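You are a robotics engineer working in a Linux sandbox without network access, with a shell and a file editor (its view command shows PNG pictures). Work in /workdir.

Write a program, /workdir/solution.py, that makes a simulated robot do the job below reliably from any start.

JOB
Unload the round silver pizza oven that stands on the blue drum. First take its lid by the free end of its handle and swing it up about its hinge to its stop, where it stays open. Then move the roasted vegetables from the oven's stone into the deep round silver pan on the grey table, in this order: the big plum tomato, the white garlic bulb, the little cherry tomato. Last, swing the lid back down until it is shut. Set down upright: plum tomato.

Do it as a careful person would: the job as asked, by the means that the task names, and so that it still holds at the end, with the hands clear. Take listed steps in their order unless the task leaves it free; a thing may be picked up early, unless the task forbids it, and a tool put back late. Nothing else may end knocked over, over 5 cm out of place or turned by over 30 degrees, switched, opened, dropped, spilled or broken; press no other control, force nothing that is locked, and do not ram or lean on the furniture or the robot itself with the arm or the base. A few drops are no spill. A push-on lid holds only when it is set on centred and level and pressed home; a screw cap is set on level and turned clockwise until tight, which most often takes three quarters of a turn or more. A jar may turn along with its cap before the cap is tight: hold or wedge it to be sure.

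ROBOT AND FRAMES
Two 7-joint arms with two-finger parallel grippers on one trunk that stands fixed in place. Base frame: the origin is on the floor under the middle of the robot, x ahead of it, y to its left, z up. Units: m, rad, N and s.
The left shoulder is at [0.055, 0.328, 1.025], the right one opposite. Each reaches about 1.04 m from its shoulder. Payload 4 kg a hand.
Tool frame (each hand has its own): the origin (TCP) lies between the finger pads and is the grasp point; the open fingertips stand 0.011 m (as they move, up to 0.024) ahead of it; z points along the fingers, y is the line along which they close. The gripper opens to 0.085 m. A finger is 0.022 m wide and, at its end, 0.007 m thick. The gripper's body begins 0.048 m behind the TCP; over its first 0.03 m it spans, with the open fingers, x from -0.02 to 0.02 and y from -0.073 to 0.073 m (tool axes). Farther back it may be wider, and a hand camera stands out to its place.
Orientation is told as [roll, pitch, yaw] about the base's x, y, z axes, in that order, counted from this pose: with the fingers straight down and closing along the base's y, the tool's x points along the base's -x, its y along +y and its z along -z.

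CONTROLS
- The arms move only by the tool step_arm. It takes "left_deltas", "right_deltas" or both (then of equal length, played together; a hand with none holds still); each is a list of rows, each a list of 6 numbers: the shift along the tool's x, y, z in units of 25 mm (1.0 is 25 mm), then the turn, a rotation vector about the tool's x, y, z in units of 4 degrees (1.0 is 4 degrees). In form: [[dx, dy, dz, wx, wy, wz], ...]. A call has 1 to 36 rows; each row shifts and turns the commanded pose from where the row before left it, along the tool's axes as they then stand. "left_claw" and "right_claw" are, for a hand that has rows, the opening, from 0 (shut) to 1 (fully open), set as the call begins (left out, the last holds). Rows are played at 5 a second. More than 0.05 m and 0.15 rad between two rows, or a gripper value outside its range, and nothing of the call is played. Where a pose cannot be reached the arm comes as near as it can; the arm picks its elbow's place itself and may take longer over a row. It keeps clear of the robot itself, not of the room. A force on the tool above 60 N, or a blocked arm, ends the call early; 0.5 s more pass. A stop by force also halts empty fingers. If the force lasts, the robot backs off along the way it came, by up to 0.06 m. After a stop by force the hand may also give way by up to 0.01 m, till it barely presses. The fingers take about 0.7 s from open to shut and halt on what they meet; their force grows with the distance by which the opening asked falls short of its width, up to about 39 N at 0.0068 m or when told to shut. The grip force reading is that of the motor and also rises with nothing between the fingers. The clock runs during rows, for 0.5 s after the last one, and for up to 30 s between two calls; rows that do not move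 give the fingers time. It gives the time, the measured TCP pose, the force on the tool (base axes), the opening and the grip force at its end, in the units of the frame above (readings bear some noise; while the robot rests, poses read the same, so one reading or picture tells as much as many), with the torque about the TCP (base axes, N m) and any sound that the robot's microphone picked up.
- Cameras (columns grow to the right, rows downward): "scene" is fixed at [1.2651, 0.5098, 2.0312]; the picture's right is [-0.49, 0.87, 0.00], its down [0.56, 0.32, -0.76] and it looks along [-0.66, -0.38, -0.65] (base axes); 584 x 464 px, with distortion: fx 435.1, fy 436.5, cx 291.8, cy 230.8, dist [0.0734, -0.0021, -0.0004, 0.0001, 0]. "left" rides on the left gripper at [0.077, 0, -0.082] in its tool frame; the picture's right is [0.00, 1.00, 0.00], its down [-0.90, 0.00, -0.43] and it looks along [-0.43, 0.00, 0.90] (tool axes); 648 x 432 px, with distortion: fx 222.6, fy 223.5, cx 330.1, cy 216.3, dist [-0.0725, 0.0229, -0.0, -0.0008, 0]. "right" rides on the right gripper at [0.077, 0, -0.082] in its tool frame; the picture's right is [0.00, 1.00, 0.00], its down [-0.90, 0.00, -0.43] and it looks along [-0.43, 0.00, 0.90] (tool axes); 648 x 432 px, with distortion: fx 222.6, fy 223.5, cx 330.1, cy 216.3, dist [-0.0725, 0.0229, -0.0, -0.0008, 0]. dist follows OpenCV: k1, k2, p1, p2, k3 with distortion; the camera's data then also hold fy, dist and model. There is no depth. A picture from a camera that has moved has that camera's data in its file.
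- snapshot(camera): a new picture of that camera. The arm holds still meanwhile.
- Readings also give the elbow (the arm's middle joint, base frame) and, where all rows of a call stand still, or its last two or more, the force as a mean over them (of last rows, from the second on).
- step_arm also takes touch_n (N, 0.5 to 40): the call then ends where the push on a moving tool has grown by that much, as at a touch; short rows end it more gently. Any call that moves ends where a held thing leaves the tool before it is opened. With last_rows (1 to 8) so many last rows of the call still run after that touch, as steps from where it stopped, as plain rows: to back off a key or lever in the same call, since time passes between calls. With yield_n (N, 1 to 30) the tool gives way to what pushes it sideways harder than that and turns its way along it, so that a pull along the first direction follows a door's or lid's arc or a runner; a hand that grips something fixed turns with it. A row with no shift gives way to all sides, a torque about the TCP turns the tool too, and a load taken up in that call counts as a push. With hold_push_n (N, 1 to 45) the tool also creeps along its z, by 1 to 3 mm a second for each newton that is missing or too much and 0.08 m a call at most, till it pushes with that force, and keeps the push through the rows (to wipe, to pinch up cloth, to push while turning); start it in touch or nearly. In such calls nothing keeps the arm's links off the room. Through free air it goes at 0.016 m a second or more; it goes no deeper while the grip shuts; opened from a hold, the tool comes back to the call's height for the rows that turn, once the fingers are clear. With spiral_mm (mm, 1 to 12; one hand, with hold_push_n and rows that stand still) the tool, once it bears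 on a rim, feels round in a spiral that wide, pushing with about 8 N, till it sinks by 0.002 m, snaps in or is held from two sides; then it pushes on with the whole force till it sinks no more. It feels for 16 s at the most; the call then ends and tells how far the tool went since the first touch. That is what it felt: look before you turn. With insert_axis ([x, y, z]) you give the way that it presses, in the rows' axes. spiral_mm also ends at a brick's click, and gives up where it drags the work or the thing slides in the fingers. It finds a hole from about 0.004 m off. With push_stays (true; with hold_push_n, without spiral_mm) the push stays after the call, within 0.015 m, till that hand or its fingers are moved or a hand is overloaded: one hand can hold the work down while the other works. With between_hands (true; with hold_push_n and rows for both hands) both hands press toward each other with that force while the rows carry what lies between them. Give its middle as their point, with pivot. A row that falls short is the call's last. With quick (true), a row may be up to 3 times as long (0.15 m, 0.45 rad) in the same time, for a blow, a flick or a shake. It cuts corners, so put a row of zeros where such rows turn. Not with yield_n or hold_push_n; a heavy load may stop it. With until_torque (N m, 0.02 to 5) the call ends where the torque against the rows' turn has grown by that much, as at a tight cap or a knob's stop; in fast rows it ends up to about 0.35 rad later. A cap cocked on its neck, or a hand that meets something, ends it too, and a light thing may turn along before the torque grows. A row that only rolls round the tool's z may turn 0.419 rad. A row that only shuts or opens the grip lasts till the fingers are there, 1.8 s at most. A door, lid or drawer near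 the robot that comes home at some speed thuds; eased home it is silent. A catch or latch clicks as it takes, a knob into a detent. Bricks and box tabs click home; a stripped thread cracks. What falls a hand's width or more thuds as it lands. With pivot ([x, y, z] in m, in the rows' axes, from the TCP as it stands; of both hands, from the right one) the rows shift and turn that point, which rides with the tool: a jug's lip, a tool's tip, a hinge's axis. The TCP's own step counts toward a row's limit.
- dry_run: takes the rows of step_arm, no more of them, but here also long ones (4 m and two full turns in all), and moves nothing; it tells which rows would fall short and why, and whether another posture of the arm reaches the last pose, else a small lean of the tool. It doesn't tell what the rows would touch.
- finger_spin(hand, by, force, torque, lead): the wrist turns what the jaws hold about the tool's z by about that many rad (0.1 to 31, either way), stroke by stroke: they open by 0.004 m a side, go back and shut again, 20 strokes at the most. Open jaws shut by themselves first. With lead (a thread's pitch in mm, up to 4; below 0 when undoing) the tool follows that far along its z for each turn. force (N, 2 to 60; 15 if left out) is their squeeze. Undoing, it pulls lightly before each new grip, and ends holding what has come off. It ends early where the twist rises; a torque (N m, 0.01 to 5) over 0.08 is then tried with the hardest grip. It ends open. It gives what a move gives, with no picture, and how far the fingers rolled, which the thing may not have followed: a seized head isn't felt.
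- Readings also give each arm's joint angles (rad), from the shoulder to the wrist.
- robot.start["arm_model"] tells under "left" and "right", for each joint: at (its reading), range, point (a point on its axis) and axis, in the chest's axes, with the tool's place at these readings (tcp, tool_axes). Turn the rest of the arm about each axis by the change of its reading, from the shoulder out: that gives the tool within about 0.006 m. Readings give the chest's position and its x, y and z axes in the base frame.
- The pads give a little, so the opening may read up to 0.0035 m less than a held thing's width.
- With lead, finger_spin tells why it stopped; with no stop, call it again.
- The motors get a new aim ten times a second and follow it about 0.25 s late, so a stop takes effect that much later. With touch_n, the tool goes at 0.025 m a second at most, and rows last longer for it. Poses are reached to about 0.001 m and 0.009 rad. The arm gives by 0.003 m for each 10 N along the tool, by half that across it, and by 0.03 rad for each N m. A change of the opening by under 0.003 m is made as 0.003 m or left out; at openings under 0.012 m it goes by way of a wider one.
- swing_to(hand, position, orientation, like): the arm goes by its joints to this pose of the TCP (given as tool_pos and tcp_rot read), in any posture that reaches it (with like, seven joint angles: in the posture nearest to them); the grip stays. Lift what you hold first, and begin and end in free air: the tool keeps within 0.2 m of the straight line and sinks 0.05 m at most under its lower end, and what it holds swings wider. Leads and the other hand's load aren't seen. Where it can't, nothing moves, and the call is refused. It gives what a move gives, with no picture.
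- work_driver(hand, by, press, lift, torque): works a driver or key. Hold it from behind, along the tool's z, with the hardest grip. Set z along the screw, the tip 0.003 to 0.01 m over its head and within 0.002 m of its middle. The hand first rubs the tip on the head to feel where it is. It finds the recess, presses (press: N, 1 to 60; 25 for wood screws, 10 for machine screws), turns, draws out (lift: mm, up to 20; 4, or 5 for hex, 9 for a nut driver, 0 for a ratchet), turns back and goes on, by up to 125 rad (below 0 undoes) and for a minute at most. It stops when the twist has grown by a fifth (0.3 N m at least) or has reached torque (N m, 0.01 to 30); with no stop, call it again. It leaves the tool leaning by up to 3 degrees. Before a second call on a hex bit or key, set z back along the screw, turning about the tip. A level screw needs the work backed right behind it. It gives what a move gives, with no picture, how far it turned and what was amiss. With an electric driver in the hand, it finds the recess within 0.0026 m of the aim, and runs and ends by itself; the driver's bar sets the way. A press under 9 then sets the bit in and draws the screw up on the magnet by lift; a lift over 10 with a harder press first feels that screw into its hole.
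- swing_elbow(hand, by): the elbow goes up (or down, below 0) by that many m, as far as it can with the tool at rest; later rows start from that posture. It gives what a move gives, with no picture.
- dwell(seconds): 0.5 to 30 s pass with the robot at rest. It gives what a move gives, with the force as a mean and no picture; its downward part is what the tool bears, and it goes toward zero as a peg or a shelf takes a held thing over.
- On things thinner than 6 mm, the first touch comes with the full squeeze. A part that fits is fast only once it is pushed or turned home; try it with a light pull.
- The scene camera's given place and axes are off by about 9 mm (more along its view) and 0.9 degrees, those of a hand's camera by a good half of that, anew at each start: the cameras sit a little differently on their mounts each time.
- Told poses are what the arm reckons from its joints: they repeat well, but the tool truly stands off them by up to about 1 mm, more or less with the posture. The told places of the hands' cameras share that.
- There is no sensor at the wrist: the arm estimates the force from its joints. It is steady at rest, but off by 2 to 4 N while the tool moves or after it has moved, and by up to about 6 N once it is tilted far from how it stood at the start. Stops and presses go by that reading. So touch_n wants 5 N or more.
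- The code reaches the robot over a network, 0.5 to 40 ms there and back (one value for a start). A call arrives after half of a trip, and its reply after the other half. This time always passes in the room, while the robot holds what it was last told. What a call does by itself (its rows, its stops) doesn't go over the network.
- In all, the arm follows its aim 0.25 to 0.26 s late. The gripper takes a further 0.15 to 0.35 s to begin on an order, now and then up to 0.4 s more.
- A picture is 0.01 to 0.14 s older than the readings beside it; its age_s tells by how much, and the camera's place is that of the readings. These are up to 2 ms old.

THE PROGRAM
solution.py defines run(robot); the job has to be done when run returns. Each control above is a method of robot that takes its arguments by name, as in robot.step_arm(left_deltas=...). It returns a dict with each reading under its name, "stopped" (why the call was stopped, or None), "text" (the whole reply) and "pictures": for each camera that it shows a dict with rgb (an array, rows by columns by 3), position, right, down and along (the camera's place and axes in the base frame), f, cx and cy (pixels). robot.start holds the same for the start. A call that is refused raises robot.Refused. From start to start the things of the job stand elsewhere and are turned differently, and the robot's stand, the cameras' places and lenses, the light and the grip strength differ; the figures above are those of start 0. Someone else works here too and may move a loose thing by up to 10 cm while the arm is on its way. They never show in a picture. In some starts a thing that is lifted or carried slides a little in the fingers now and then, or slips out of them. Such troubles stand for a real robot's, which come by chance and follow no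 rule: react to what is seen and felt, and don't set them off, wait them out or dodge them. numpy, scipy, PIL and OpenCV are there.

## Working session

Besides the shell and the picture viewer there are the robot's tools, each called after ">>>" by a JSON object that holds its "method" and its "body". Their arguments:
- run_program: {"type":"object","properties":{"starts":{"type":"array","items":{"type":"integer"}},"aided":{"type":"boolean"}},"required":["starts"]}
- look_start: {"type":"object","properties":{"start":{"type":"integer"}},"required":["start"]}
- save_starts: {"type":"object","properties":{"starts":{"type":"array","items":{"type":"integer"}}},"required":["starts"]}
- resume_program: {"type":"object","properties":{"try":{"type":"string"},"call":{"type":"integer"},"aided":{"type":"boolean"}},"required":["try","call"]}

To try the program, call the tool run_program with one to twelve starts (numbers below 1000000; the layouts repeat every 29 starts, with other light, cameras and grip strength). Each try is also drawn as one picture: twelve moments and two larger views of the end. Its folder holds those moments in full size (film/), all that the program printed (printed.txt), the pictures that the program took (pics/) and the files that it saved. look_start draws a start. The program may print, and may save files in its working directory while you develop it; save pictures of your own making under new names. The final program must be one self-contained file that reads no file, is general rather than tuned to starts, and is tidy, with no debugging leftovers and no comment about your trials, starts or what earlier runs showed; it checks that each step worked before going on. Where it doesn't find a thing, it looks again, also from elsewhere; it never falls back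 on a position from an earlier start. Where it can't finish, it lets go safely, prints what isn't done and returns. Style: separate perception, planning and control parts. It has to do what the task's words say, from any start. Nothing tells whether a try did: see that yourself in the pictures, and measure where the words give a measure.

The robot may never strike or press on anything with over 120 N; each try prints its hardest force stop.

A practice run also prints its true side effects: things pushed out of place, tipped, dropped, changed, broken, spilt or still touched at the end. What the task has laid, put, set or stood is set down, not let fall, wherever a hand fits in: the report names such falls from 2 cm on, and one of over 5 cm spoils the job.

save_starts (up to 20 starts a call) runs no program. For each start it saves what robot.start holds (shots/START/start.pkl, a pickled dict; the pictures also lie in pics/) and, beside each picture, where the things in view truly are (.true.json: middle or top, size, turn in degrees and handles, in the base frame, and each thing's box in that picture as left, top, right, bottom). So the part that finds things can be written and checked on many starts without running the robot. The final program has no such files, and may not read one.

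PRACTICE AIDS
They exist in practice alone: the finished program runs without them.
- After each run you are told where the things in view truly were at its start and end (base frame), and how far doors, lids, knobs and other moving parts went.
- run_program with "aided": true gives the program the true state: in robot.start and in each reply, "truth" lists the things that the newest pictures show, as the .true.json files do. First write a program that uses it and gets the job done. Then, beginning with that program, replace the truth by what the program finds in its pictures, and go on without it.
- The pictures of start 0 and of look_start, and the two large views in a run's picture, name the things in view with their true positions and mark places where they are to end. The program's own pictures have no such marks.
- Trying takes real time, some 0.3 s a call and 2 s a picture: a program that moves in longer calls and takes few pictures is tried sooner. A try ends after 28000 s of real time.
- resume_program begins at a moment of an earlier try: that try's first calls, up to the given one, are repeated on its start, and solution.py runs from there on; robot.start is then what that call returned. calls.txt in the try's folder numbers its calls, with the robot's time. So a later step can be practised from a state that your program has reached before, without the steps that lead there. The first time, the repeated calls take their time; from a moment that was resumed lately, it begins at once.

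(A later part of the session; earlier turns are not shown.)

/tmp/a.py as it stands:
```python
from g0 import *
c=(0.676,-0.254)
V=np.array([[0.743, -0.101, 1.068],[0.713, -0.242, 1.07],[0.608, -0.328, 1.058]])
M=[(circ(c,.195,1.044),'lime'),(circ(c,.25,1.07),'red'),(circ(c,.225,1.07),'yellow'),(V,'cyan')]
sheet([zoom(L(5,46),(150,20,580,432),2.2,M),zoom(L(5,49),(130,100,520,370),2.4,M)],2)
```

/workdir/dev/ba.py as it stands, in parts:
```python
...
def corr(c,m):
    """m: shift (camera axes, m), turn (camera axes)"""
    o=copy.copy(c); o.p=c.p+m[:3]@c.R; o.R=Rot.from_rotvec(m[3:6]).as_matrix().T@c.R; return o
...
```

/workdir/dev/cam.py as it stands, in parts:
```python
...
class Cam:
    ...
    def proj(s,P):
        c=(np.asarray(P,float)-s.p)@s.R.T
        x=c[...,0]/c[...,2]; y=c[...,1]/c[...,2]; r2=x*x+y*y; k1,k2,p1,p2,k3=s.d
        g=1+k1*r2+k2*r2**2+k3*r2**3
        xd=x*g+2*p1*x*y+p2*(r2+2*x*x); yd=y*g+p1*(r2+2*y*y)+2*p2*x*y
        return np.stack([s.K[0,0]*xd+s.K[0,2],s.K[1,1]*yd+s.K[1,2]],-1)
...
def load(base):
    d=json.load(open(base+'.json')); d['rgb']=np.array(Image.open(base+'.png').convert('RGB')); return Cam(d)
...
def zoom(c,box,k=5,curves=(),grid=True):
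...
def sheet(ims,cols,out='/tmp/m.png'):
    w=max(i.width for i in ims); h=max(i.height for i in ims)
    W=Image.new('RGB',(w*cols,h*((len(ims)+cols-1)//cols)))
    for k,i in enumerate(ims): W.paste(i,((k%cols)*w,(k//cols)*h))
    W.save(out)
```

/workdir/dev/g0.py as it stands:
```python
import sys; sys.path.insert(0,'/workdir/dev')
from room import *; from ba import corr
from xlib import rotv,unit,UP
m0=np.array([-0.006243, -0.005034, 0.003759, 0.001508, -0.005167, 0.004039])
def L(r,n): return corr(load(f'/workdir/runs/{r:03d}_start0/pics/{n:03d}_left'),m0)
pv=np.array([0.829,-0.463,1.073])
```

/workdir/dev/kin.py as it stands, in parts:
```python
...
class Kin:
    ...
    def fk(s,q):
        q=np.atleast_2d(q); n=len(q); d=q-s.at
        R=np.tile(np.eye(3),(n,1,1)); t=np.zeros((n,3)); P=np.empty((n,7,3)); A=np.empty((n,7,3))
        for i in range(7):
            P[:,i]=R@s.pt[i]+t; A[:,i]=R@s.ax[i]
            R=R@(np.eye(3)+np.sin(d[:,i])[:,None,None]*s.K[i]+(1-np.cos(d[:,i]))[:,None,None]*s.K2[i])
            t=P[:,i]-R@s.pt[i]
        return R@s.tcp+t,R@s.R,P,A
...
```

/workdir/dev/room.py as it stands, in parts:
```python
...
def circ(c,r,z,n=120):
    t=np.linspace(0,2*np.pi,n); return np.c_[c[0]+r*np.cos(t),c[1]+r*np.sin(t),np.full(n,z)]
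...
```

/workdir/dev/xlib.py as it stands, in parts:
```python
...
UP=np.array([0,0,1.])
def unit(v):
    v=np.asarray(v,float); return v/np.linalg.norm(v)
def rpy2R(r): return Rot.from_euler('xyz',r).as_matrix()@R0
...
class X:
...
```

View /tmp/m.png

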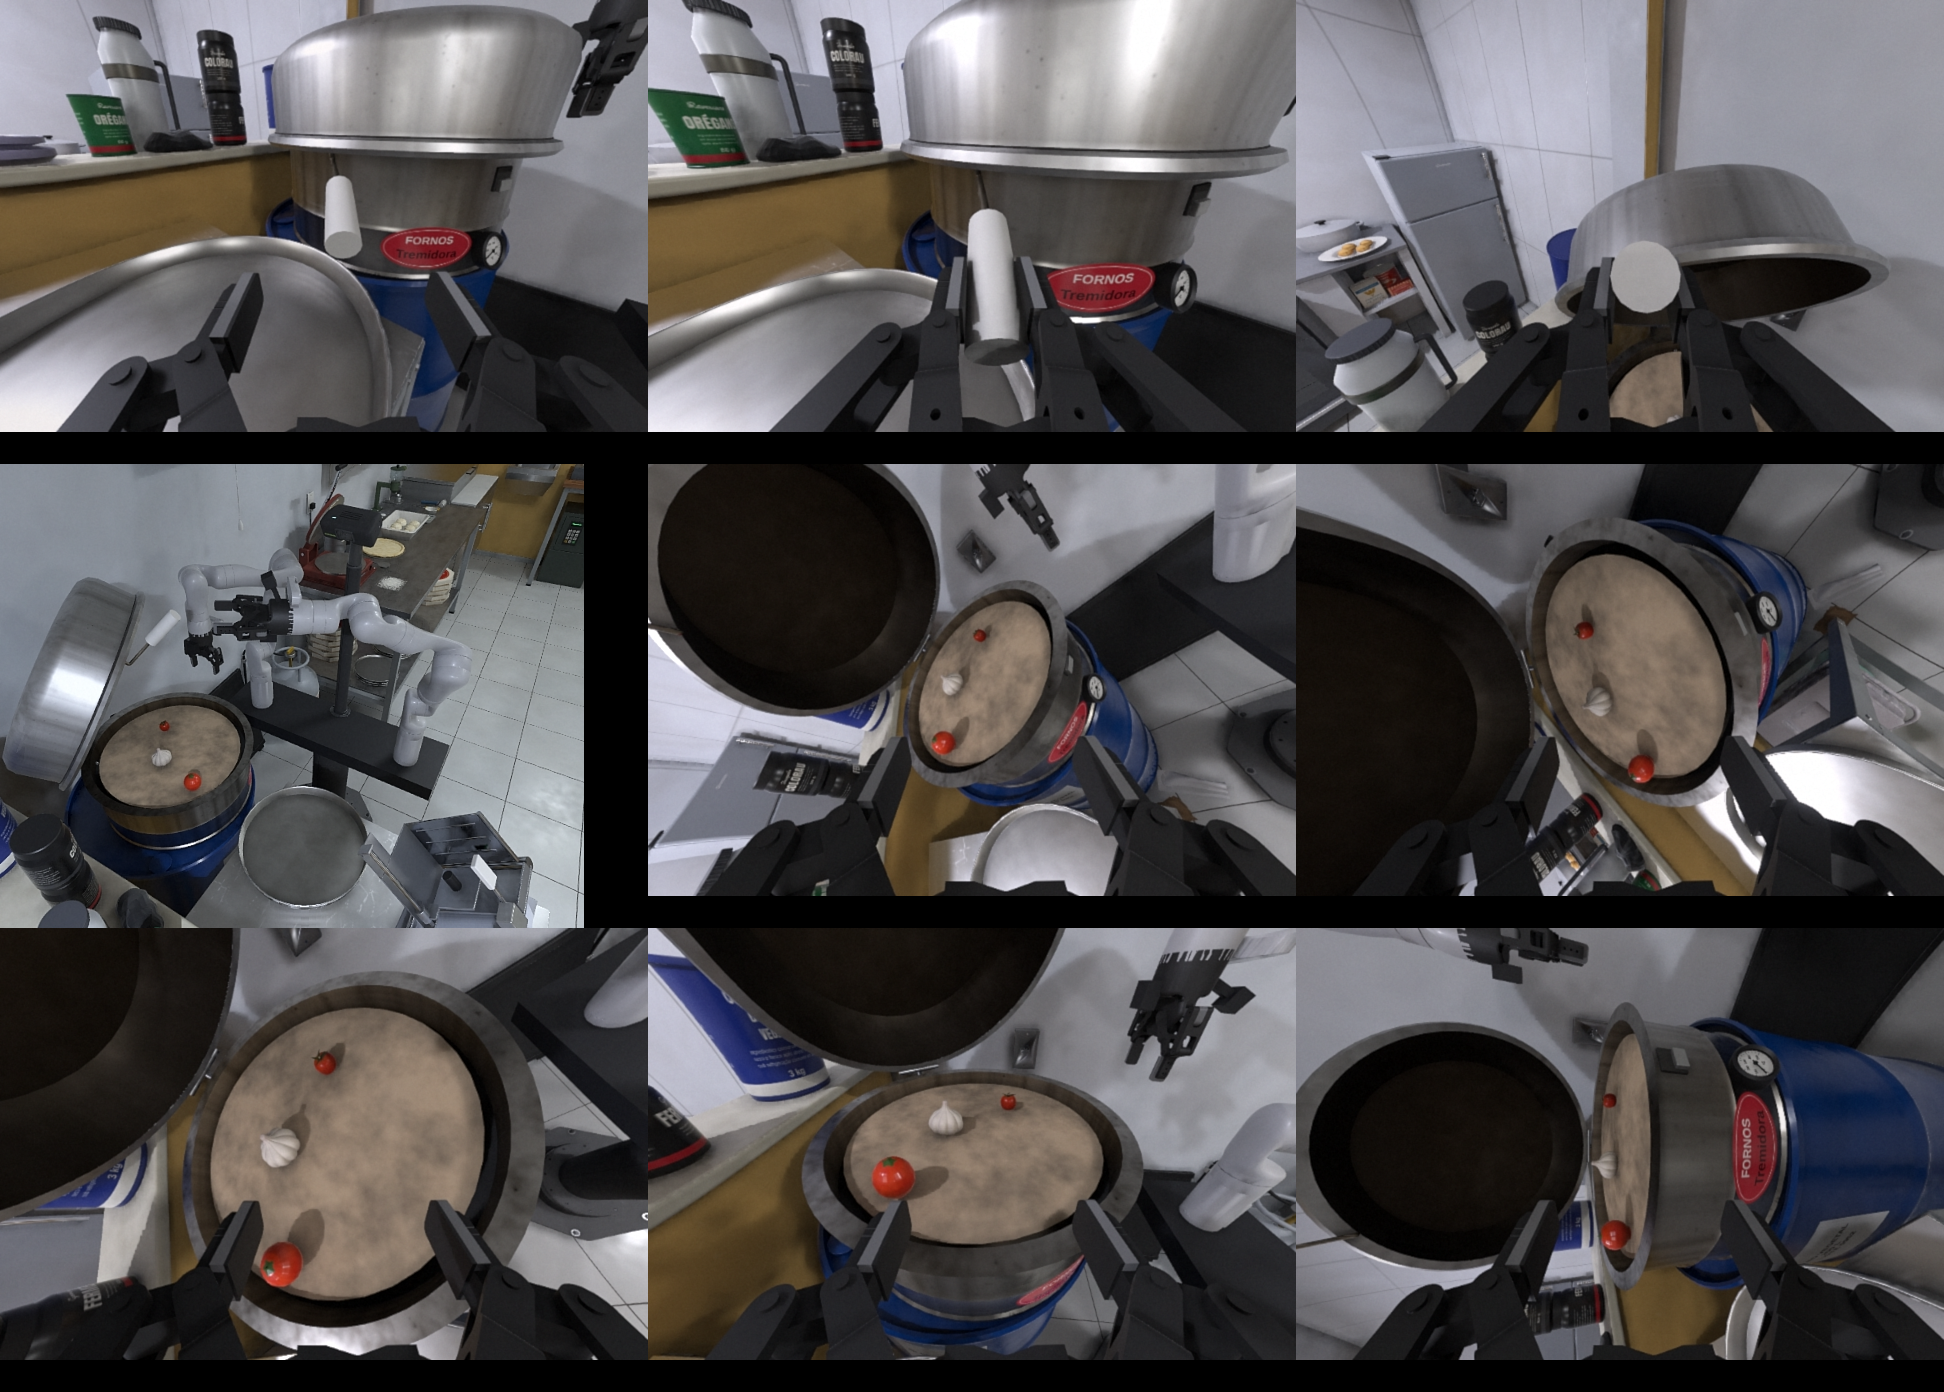

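```bash
cd /workdir; rm /tmp/m.png; cp /tmp/a.py dev/t.py; python3 dev/t.py
```

```text
(no output)
```

View /tmp/m.png

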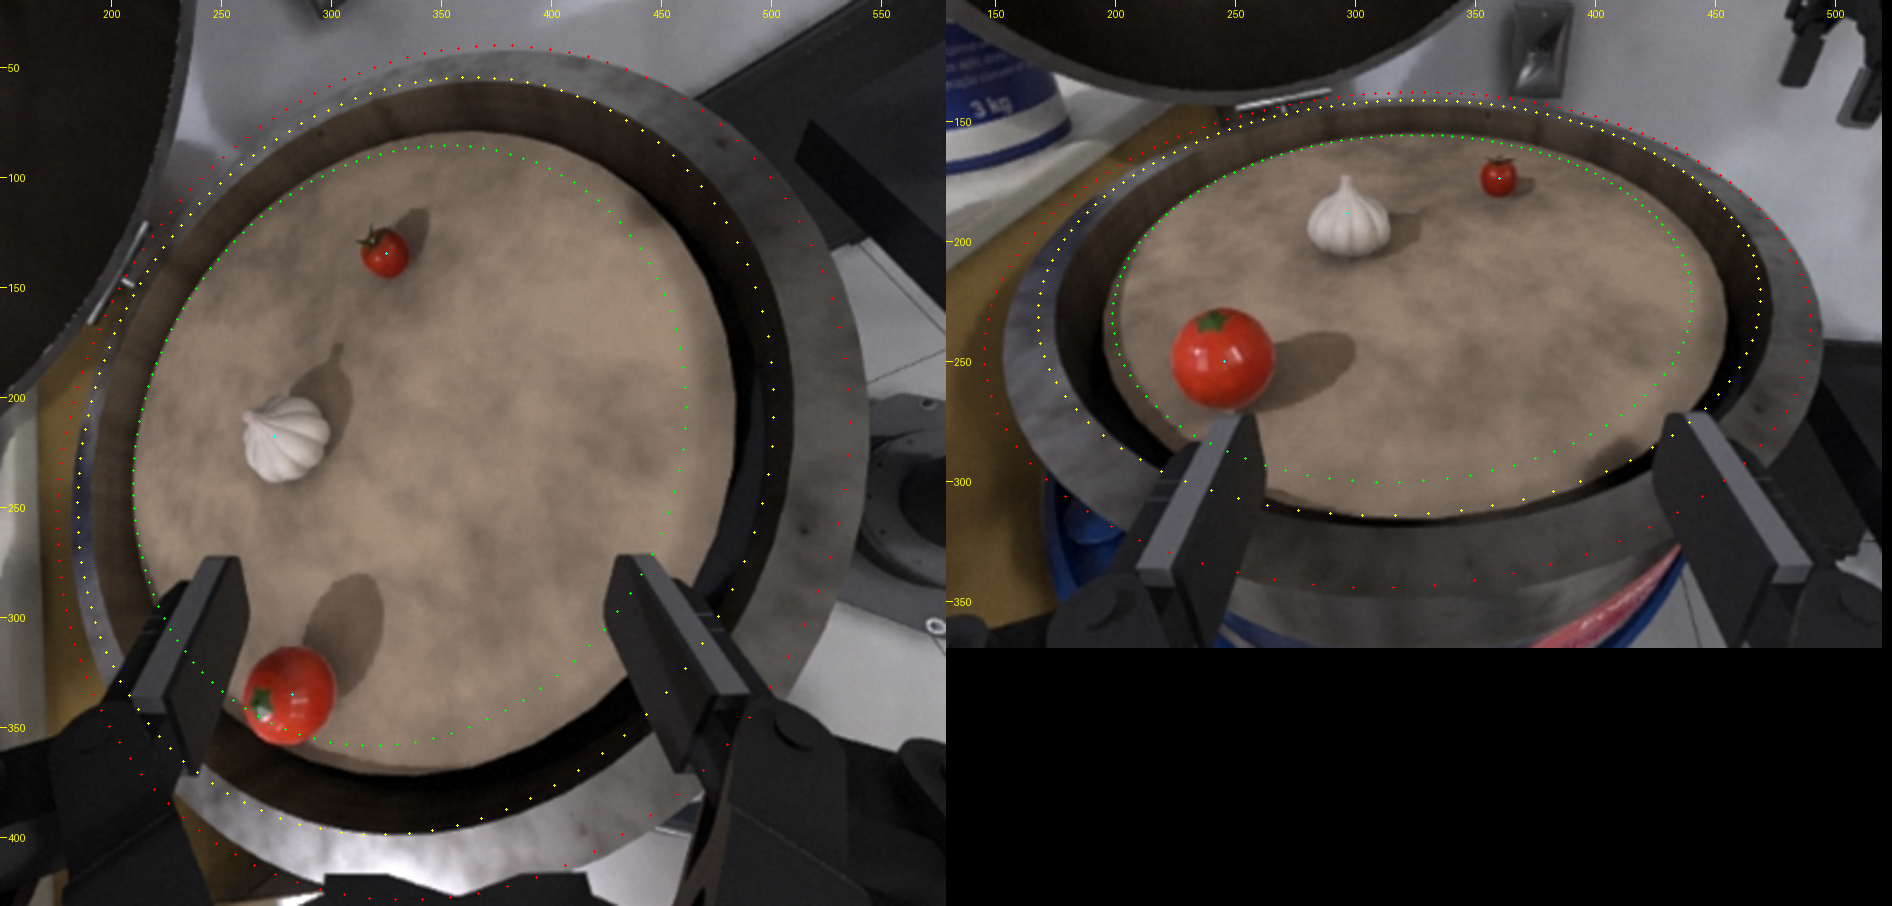

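```bash
cd /workdir; cat > dev/efit.py <<'E'
from g0 import *
from scipy.optimize import least_squares
from scipy.ndimage import map_coordinates, gaussian_filter
def fmask(uv): 
    u,v=uv[:,0],uv[:,1]; return (v>262)&(((u<275)&(u>170-(v-262)*1.2))|((u>415)&(u<500+(v-262)*1.2)))|(v>410)
def search(c,uv,n,rng):
    if not hasattr(c,'sm'): c.sm=gaussian_filter(np.sqrt(c.rgb.astype(float)+4),(.7,.7,0))
    t=np.arange(-rng-1,rng+1.01,.25); X=uv[:,None]+t[None,:,None]*n[:,None]
    S=np.stack([map_coordinates(c.sm[...,k],[X[...,1],X[...,0]],order=1,mode='nearest') for k in range(3)],-1)
    g=np.linalg.norm(S[:,4:]-S[:,:-4],axis=-1); t=t[2:-2]
    pk=(g[:,1:-1]>=g[:,2:])&(g[:,1:-1]>g[:,:-2]); t=t[1:-1]; g=g[:,1:-1]*pk
    i=(np.minimum(g,1.5)*np.exp(-.5*(t/rng)**2*2)).argmax(1); return t[i],g[np.arange(len(g)),i]
def efit(fn,x,cams,ranges=(8,5,3,2,1.5),hand=True):
    x=np.array(x,float)
    for rg in ranges:
        obs=[]
        for k,c in enumerate(cams):
            for j,P in enumerate(fn(x,c)):
                uv=c.proj(P); d=np.gradient(uv,axis=0); n=np.c_[-d[:,1],d[:,0]]; n/=np.linalg.norm(n,axis=1,keepdims=True)+1e-9
                ok=((P-c.p)@c.R[2]>.03)&(uv>3).all(1)&(uv<np.array(c.rgb.shape[1::-1])-4).all(1)
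                if hand: ok&=~fmask(uv)
                ok=np.flatnonzero(ok)
                if not len(ok): continue
                t,g=search(c,uv[ok],n[ok],rg); s=g>.15; ok=ok[s]
                obs.append((k,j,ok,uv[ok]+t[s,None]*n[ok],n[ok]))
        def res(x):
            C=[fn(x,c) for c in cams]
            return np.concatenate([((cams[k].proj(C[k][j][ok])-e)*n).sum(1) for k,j,ok,e,n in obs])
        r=least_squares(res,x,loss='cauchy',f_scale=rg/4,x_scale=.003); x=r.x
    print(np.round(x,4).tolist(),'n',len(r.fun),'med',np.median(abs(r.fun)).round(2)); return x
def arc(c,r,z,cam,half=70,n=100):
    a=np.arctan2(cam.p[1]-c[1],cam.p[0]-c[0])+np.radians(np.linspace(-half,half,n)); return np.c_[c[0]+r*np.cos(a),c[1]+r*np.sin(a),np.full(n,z)]
E
cat > dev/t.py <<'E'
from efit import *
C=[L(5,n) for n in (44,46,49)]
fn=lambda x,c:[circ(x[:2],x[2],x[3],200),circ(x[4:6],x[6],x[7],200),circ(x[4:6],x[8],x[9],200)]
x=efit(fn,[.673,-.25,.205,1.044,.673,-.25,.25,1.068,.223,1.068],C)
c=x[4:6]
M=[(circ(c,.275,1.066),'lime'),(circ(c,.275,1.078),'red'),(circ(c,.26,1.083),'yellow'),(circ(c,.25,1.19),'cyan'),(circ(c,.22,1.22),'magenta')]
sheet([zoom(L(5,7),(240,0,620,300),2.5,M),zoom(L(3,14),(110,170,430,420),3,M)],2)
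E
python3 dev/t.py
```

```text
[0.6671, -0.2481, 0.2053, 1.044, 0.6671, -0.2478, 0.2458, 1.068, 0.2213, 1.068] n 1437 med 0.25
```

View /tmp/m.png

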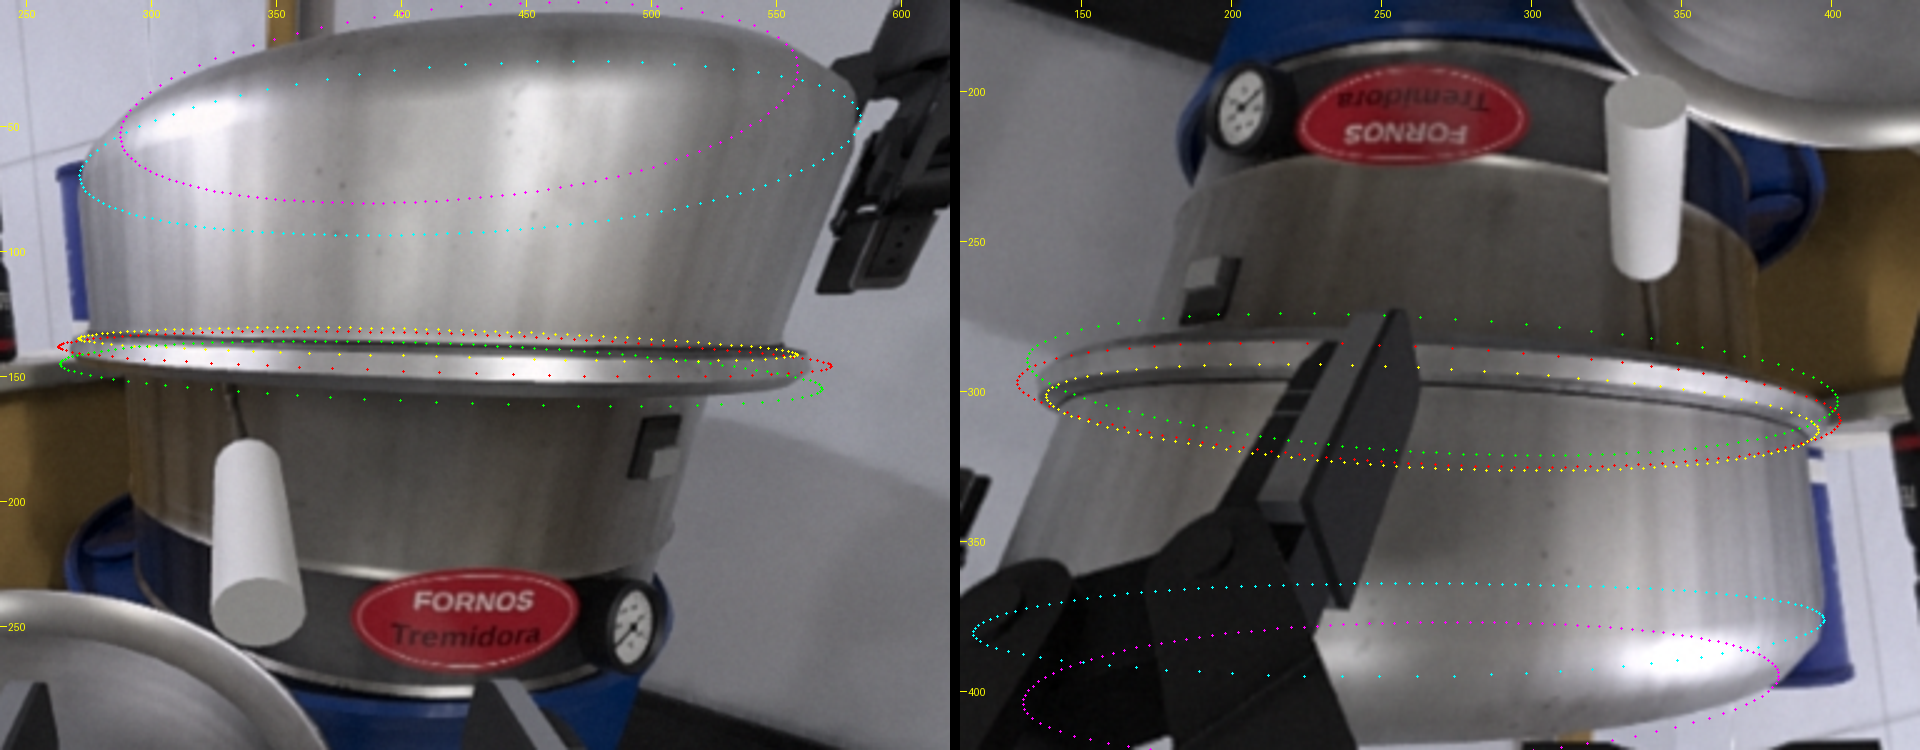

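```bash
cd /workdir; cat >> dev/efit.py <<'E'
c0=np.array([0.6671,-0.248]); F=np.array([np.cos(np.radians(127)),np.sin(np.radians(127)),0]); A=np.cross(F,UP); C0=np.array([*c0,0])
def dome(c,rc,z0,rho,rw,zw,cam,n=120):
    d=cam.p[:2]-c; D=np.hypot(*d); a0=np.arctan2(d[1],d[0]); h=cam.p[2]-z0
    wall=np.arctan2(rw-rc-rho,z0-zw)
    ph0=np.arccos(np.clip((np.cos(wall)*rc-np.sin(wall)*h+rho)/(np.cos(wall)*D),-1,1))
    ph=np.linspace(ph0,2*np.pi-ph0,n) if h>rho else np.linspace(-ph0,ph0,n)
    u=D*np.cos(ph)-rc; b=np.arctan2(h,u); g=np.arccos(rho/np.hypot(u,h)); ps=b-g if h>rho else b+g
    r=rc+rho*np.cos(ps); z=z0+rho*np.sin(ps); P=np.c_[c[0]+r*np.cos(a0+ph),c[1]+r*np.sin(a0+ph),z]
    return [P]+[np.linspace([c[0]+rw*np.cos(a0+ph[i]),c[1]+rw*np.sin(a0+ph[i]),zw],P[i],20) for i in (0,-1)]
def cyl(a,b,r,cam,n=20):
    u=unit(b-a); w=cam.p-a; w=w-u*(w@u); D=np.linalg.norm(w); w/=D; s=np.cross(u,w); k=r/D
    o=[np.linspace(a,b,n)+r*(k*w+sg*np.sqrt(1-k*k)*s) for sg in (1,-1)]
    for e,out in ((a,-u),(b,u)):
        t=np.linspace(-3,3,n) if (cam.p-e)@out>0 else np.linspace(-1.3,1.3,n)
        o.append(e+r*(np.cos(t)[:,None]*w+np.sin(t)[:,None]*s))
    return o
def ov(f,a,z): return C0+f*F+a*A+z*UP
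E
cat > dev/t.py <<'E'
from efit import *
C=[L(5,7),L(5,10),L(3,14),L(3,11),L(3,4),L(3,0)]
fd=lambda x,c:dome(x[:2],*x[2:6],1.09,c)
x=efit(fd,[*c0,.205,1.175,.042,.255],C,(6,4,3,2)); x[:2]=c0
y=efit(lambda y,c:dome(c0,*y,1.09,c),x[2:],C,(3,2))
fr=lambda x,c:[arc(c0,x[0],x[1],c,55),arc(c0,x[2],x[3],c,50)]
r=efit(fr,[.265,1.071,.254,1.088],C,(2,2,1.5))
fh=lambda x,c:cyl(ov(*x[:3]),ov(*x[3:6]),x[6],c)
h=efit(fh,[.28,.136,1.04,.362,.136,1.02,.0133],[C[0],C[2],C[3]],(5,3,2,1.5))
fp=lambda x,c:[circ(x[:2],x[2],x[3],200)]
p=efit(fp,[.672,.21,.177,.936],[C[2],C[3],C[4],C[5]],(4,3,2))
S=lambda c:[(np.vstack(dome(c0,*y,1.09,c)),'lime'),(np.vstack(fr(r,c)),'red'),(np.vstack(fh(h,c)),'red'),(fp(p,c)[0],'cyan')]
for nm,uv in dict(lab=[(425.5,247.5),(260,208)],th=[(492,250),(203,205)],l1=[(380.5,245),(299,209)],l2=[(470.5,243),(222,207)]).items():
    P,e=tri([C[0],C[2]],uv); d=P-C0; print(nm,np.round([d@F,d@A,d[2],np.hypot(*d[:2])],3),e)
sheet([zoom(C[0],(0,0,648,432),1.5,S(C[0]),0),zoom(C[2],(0,0,648,432),1.5,S(C[2]),0),zoom(C[3],(0,0,648,432),1.5,S(C[3]),0),zoom(C[4],(0,0,648,432),1.5,S(C[4]),0)],2)
E
python3 dev/t.py
```

```text
[0.6675, -0.2488, 0.206, 1.1728, 0.0463, 0.2517] n 276 med 0.28
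[0.2062, 1.1729, 0.0458, 0.2511] n 277 med 0.27
[0.2677, 1.0748, 0.2568, 1.0891] n 659 med 0.25
[0.2787, 0.1356, 1.0405, 0.3604, 0.1359, 1.02, 0.0135] n 238 med 0.25
[0.6726, 0.2082, 0.1787, 0.9358] n 590 med 0.4
lab [0.214 0.    0.93  0.214] [array([0.1, 0.2]), array([0.1, 0.2])]
th [ 0.219 -0.104  0.926  0.242] [array([0.3, 0.5]), array([0.2, 0.5])]
l1 [0.234 0.074 0.946 0.245] [array([0.4, 0.5]), array([0.3, 0.4])]
l2 [ 0.249 -0.046  0.953  0.253] [array([1.7, 2.2]), array([1.2, 1.9])]
```

View /tmp/m.png

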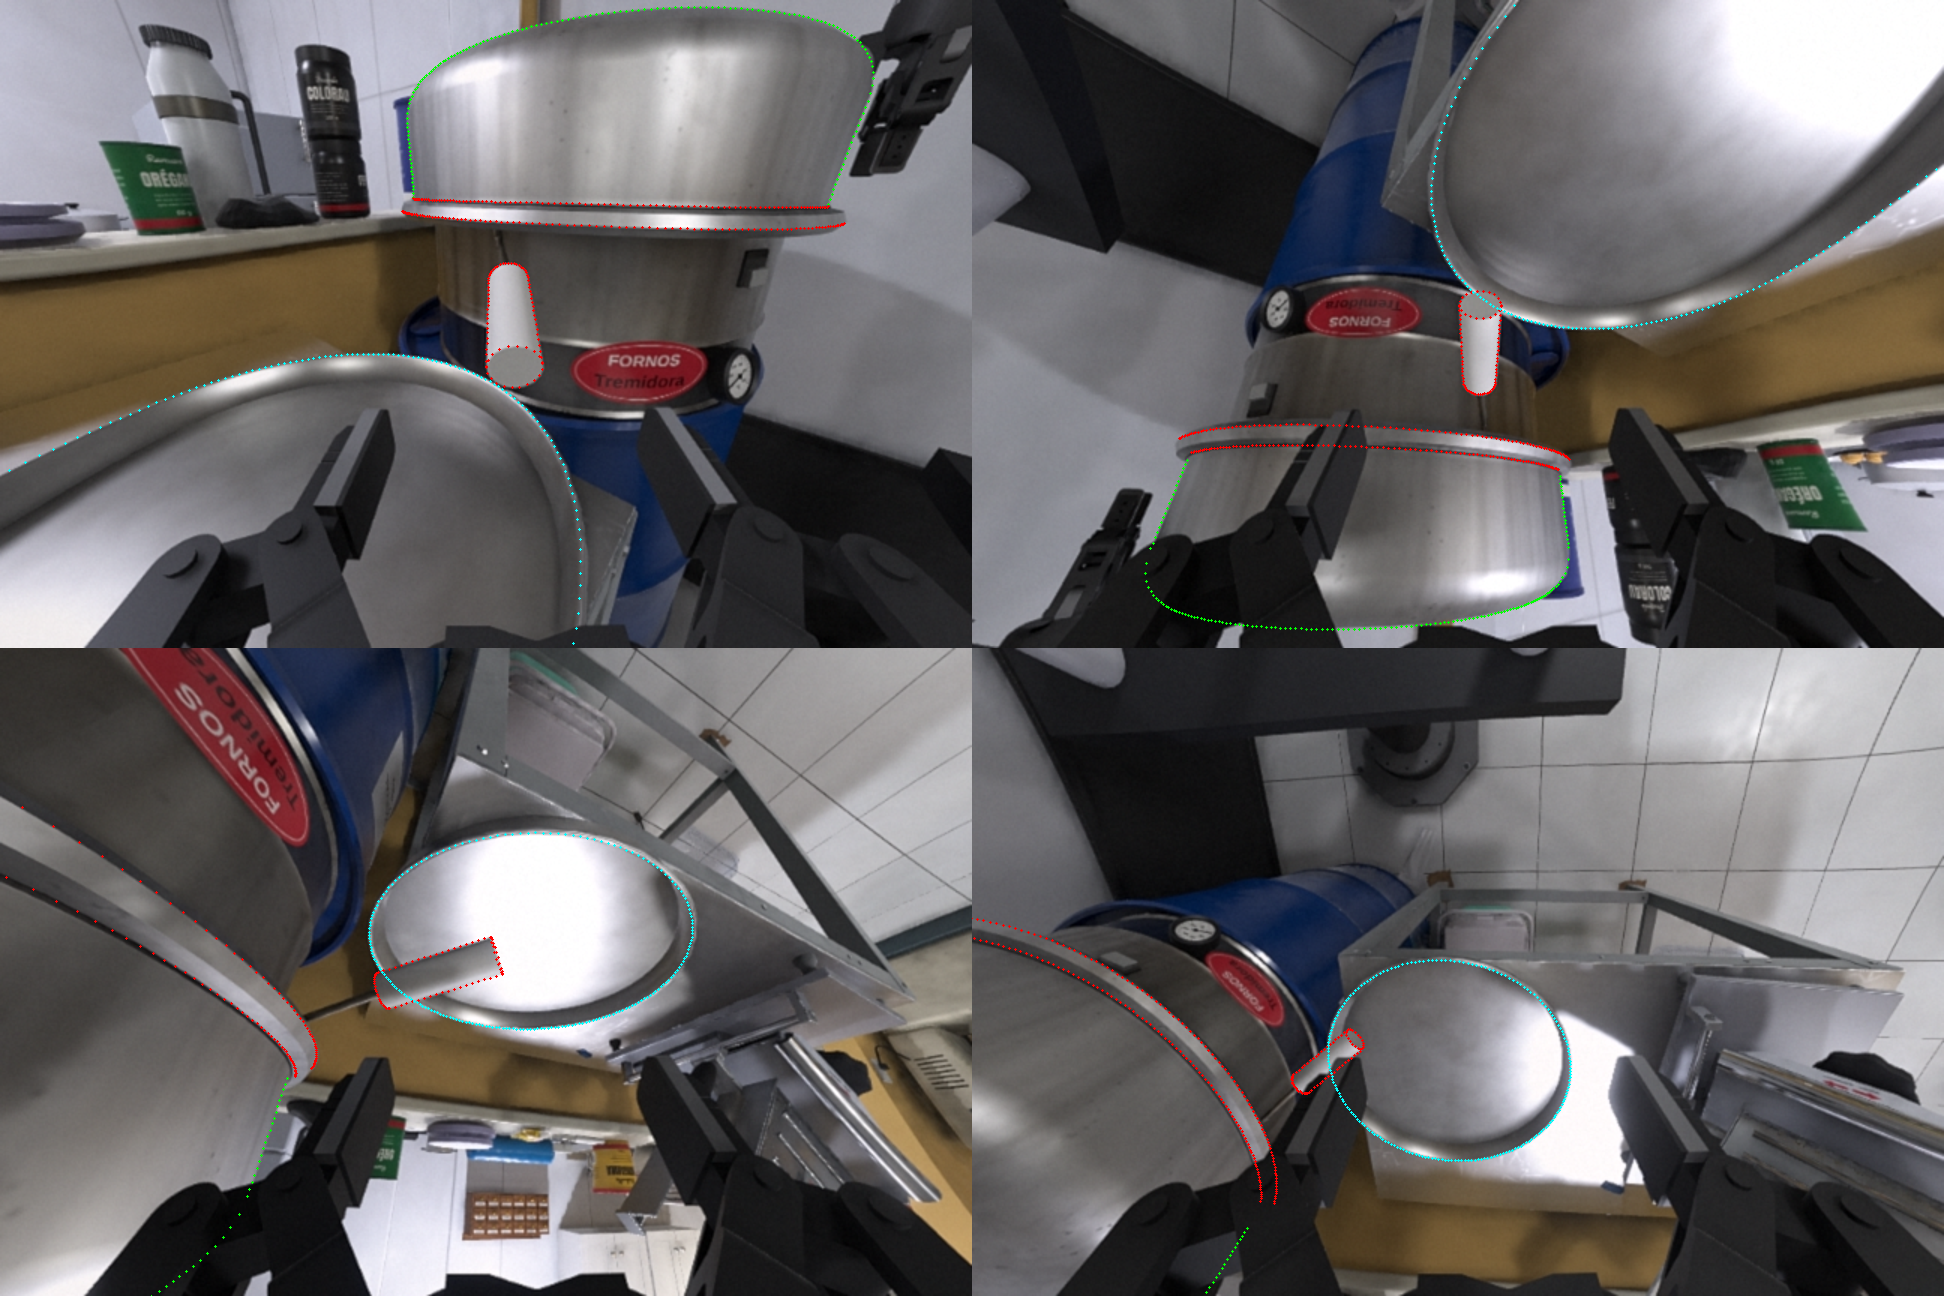

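```bash
cd /workdir; grep '^left t' runs/005_start0/printed.txt | sed -n '8,12p' | sed 's/.*err/err/' | cut -c1-200; cat > dev/t.py <<'E'
from efit import *
import copy,glob
fs=[f for r in ('003','005') for f in sorted(glob.glob(f'runs/{r}_start0/pics/*_left.png')) if not (r=='005' and f[-12:-9] in('010','034'))]
I=np.array([np.array(Image.open(f).convert('RGB')) for f in fs]); med=np.median(I,0)
c=L(3,0); c.rgb=(255*(med/255)**.6).astype(np.uint8)
sheet([zoom(c,(30,260,330,432),5),zoom(c,(340,260,640,432),5)],1)
E
python3 dev/t.py
```

```text
err [-0.0014 -0.0009  0.    ] 0.003 F [-13.6, -5.0, -11.3] T [0.43, 0.15, -0.26] gap 0.0268 38.4 q [-0.941, 0.972, -1.609, 2.065, 0.609, -0.319, 0.398] stop None pics []
err [-0.0019 -0.0003 -0.0032] 0.013 F [-16.4, -7.3, -10.6] T [0.82, 0.18, 0.34] gap 0.0268 38.5 q [-0.942, 0.932, -1.656, 2.004, 0.588, -0.244, 0.363] stop None pics []
err [-0.0051  0.0041 -0.0202] 0.048 F [-9.5, 4.7, -5.9] T [0.29, -0.04, 0.63] gap 0.0268 38.5 q [-0.949, 0.888, -1.686, 1.958, 0.565, -0.171, 0.33] stop stopped in row 1 (left hand): the arm was block
err [-0.0012 -0.001  -0.0012] 0.020 F [-10.0, 3.5, -8.7] T [0.6, 0.1, 0.38] gap 0.0268 38.8 q [-0.911, 0.848, -1.726, 1.85, 0.538, -0.108, 0.298] stop None pics []
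err [-0.0004 -0.0016 -0.    ] 0.008 F [-8.0, 0.6, -11.2] T [0.37, -0.13, 0.11] gap 0.0268 38.4 q [-0.874, 0.819, -1.738, 1.775, 0.52, -0.07, 0.279] stop None pics []
```

View /tmp/m.png

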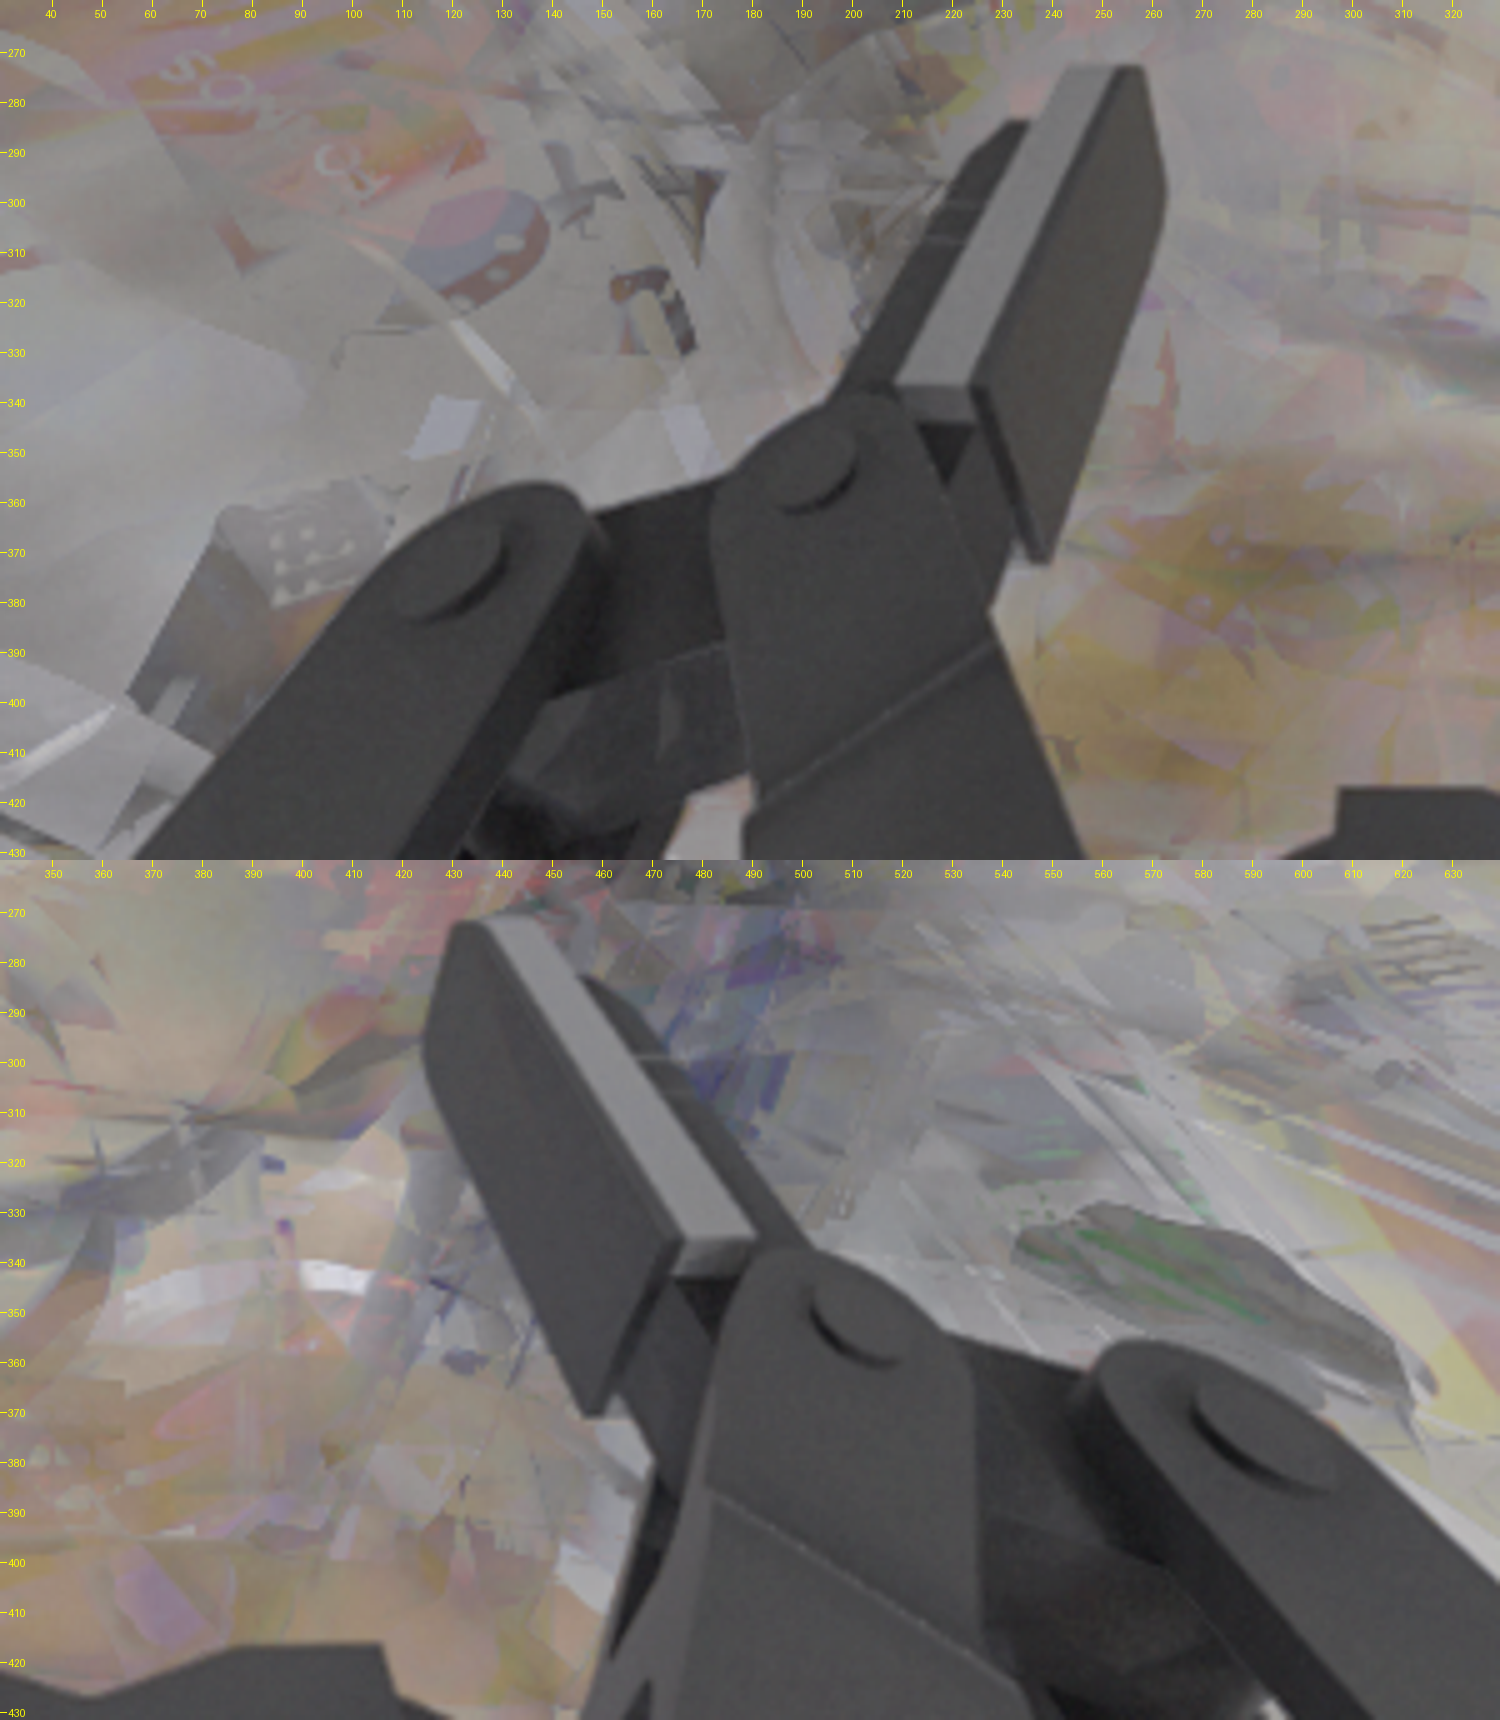

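```bash
cd /workdir; grep -o 'stopped in row.*' runs/005_start0/printed.txt | cut -c1-300; cat > dev/t.py <<'E'
from efit import *
from xlib import *
from kin import Kin
np.set_printoptions(precision=4,suppress=True,linewidth=200)
st=pickle.load(open('shots/0/start.pkl','rb')); K=Kin(st,'left')
print(K.fk(np.array([-0.949, 0.888, -1.686, 1.958, 0.565, -0.171, 0.33]))[2][0])
for s in (0,1,5):
  st=pickle.load(open(f'shots/{s}/start.pkl','rb'))
  for h in ('left','right'):
    c=Cam(st['pictures'][h]); p=np.array(st[h+'_tool_pos']); R=rpy2R(st[h+'_tcp_rot']); print(R.T@(c.p-p),(c.R@R).ravel())
c=L(3,0); import copy
c.p=np.array([0.077,0,-0.082]); c.R=np.array([[0,1,0],[-0.9023,0,-0.4311],[-0.4311,0,0.9023]]); c=corr(c,m0)
m=copy.copy(c); m.p=c.p*[1,-1,1]; m.R=c.R*[1,-1,1]
for a,b in [((257.5,272.5),(430,272)),((262.8,299),(424,298)),((239,372),(456.5,370.7)),((227,336.5),(472.5,335.3)),((252.3,272.5),(436.5,271.5)),((243,272.7),(446,271.3)),((223.5,336.5),(476,335.2)),((208,336.3),(491,334.3)),((297,417),(415.5,416.3)),
  ((235,283.3),(456,282.5)),((195,340),(502,337.3)),((176,353.3),(529,353.7)),((149,362.3),(557,362)),((137,355.7),(566,355.3)),((227.5,382),(470.5,381)),((181,419),(543,424))]:
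    print(a,*tri([m,c],[a,b]))
E
python3 dev/t.py
```

```text
stopped in row 1 (left hand): the arm was blocked (hand on something outside); the commanded pose is now the measured one pics []
stopped in row 2 (left hand): the arm was blocked (hand on something outside); the commanded pose is now the measured one pics []
[[0.0598 0.3299 0.8965]
 [0.0554 0.3331 1.0249]
 [0.1454 0.4694 1.1577]
 [0.2375 0.5992 1.2954]
 [0.3467 0.4237 1.2678]
 [0.4036 0.3359 1.2514]
 [0.5022 0.2006 1.2523]]
[ 0.0769 -0.0006 -0.0818] [ 0.0007  1.      0.0011 -0.9025  0.0011 -0.4308 -0.4308 -0.0007  0.9025]
[ 0.0762  0.0005 -0.0812] [ 0.0007  1.     -0.0002 -0.9032  0.0005 -0.4292 -0.4292  0.0004  0.9032]
[ 0.0781  0.     -0.0813] [-0.0007  1.      0.0011 -0.9029 -0.0001 -0.4298 -0.4298 -0.0013  0.9029]
[ 0.0763 -0.001  -0.081 ] [-0.002   1.     -0.0003 -0.9025 -0.002  -0.4307 -0.4307 -0.0006  0.9025]
[ 0.0776  0.0011 -0.0817] [ 0.      1.      0.0006 -0.9032  0.0003 -0.4293 -0.4293 -0.0005  0.9032]
[ 0.0774 -0.0016 -0.0811] [ 0.0021  1.      0.0009 -0.9031  0.0022 -0.4294 -0.4294  0.0001  0.9031]
(257.5, 272.5) [0.0075 0.0432 0.0107] [array([-0. ,  0.2]), array([-0. , -0.2])]
(262.8, 299) [-0.0073  0.0419  0.0078] [array([ 0. , -0.1]), array([0. , 0.1])]
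(239, 372) [-0.009   0.0419 -0.0279] [array([-0.,  0.]), array([-0., -0.])]
(227, 336.5) [ 0.0124  0.0415 -0.0283] [array([-0. ,  0.2]), array([-0.1, -0.2])]
(252.3, 272.5) [0.0116 0.0437 0.006 ] [array([ 0., -0.]), array([0., 0.])]
(243, 272.7) [0.0125 0.0475 0.0047] [array([ 0. , -0.2]), array([0. , 0.2])]
(223.5, 336.5) [ 0.0125  0.0426 -0.0284] [array([-0. ,  0.2]), array([-0. , -0.2])]
(208, 336.3) [ 0.0123  0.0481 -0.0282] [array([ 0. , -0.1]), array([0. , 0.1])]
(297, 417) [ 0.0107  0.0151 -0.0495] [array([-0. ,  0.1]), array([-0. , -0.1])]
(235, 283.3) [ 0.013   0.0482 -0.0032] [array([-0. ,  0.2]), array([-0. , -0.2])]
(195, 340) [ 0.0077  0.055  -0.0264] [array([ 0.1, -0.5]), array([0.2, 0.5])]
(176, 353.3) [ 0.0157  0.0529 -0.0369] [array([-0.3,  1.1]), array([-0.4, -1.1])]
(149, 362.3) [ 0.0139  0.0608 -0.0385] [array([-0.1,  0.4]), array([-0.2, -0.4])]
(137, 355.7) [ 0.0103  0.0693 -0.0344] [array([-0.1,  0.3]), array([-0.2, -0.3])]
(227.5, 382) [-0.006   0.0436 -0.0331] [array([-0. ,  0.2]), array([-0.1, -0.2])]
(181, 419) [ 0.0199  0.0395 -0.0541] [array([-0.7,  2.2]), array([-1.1, -2.4])]
```

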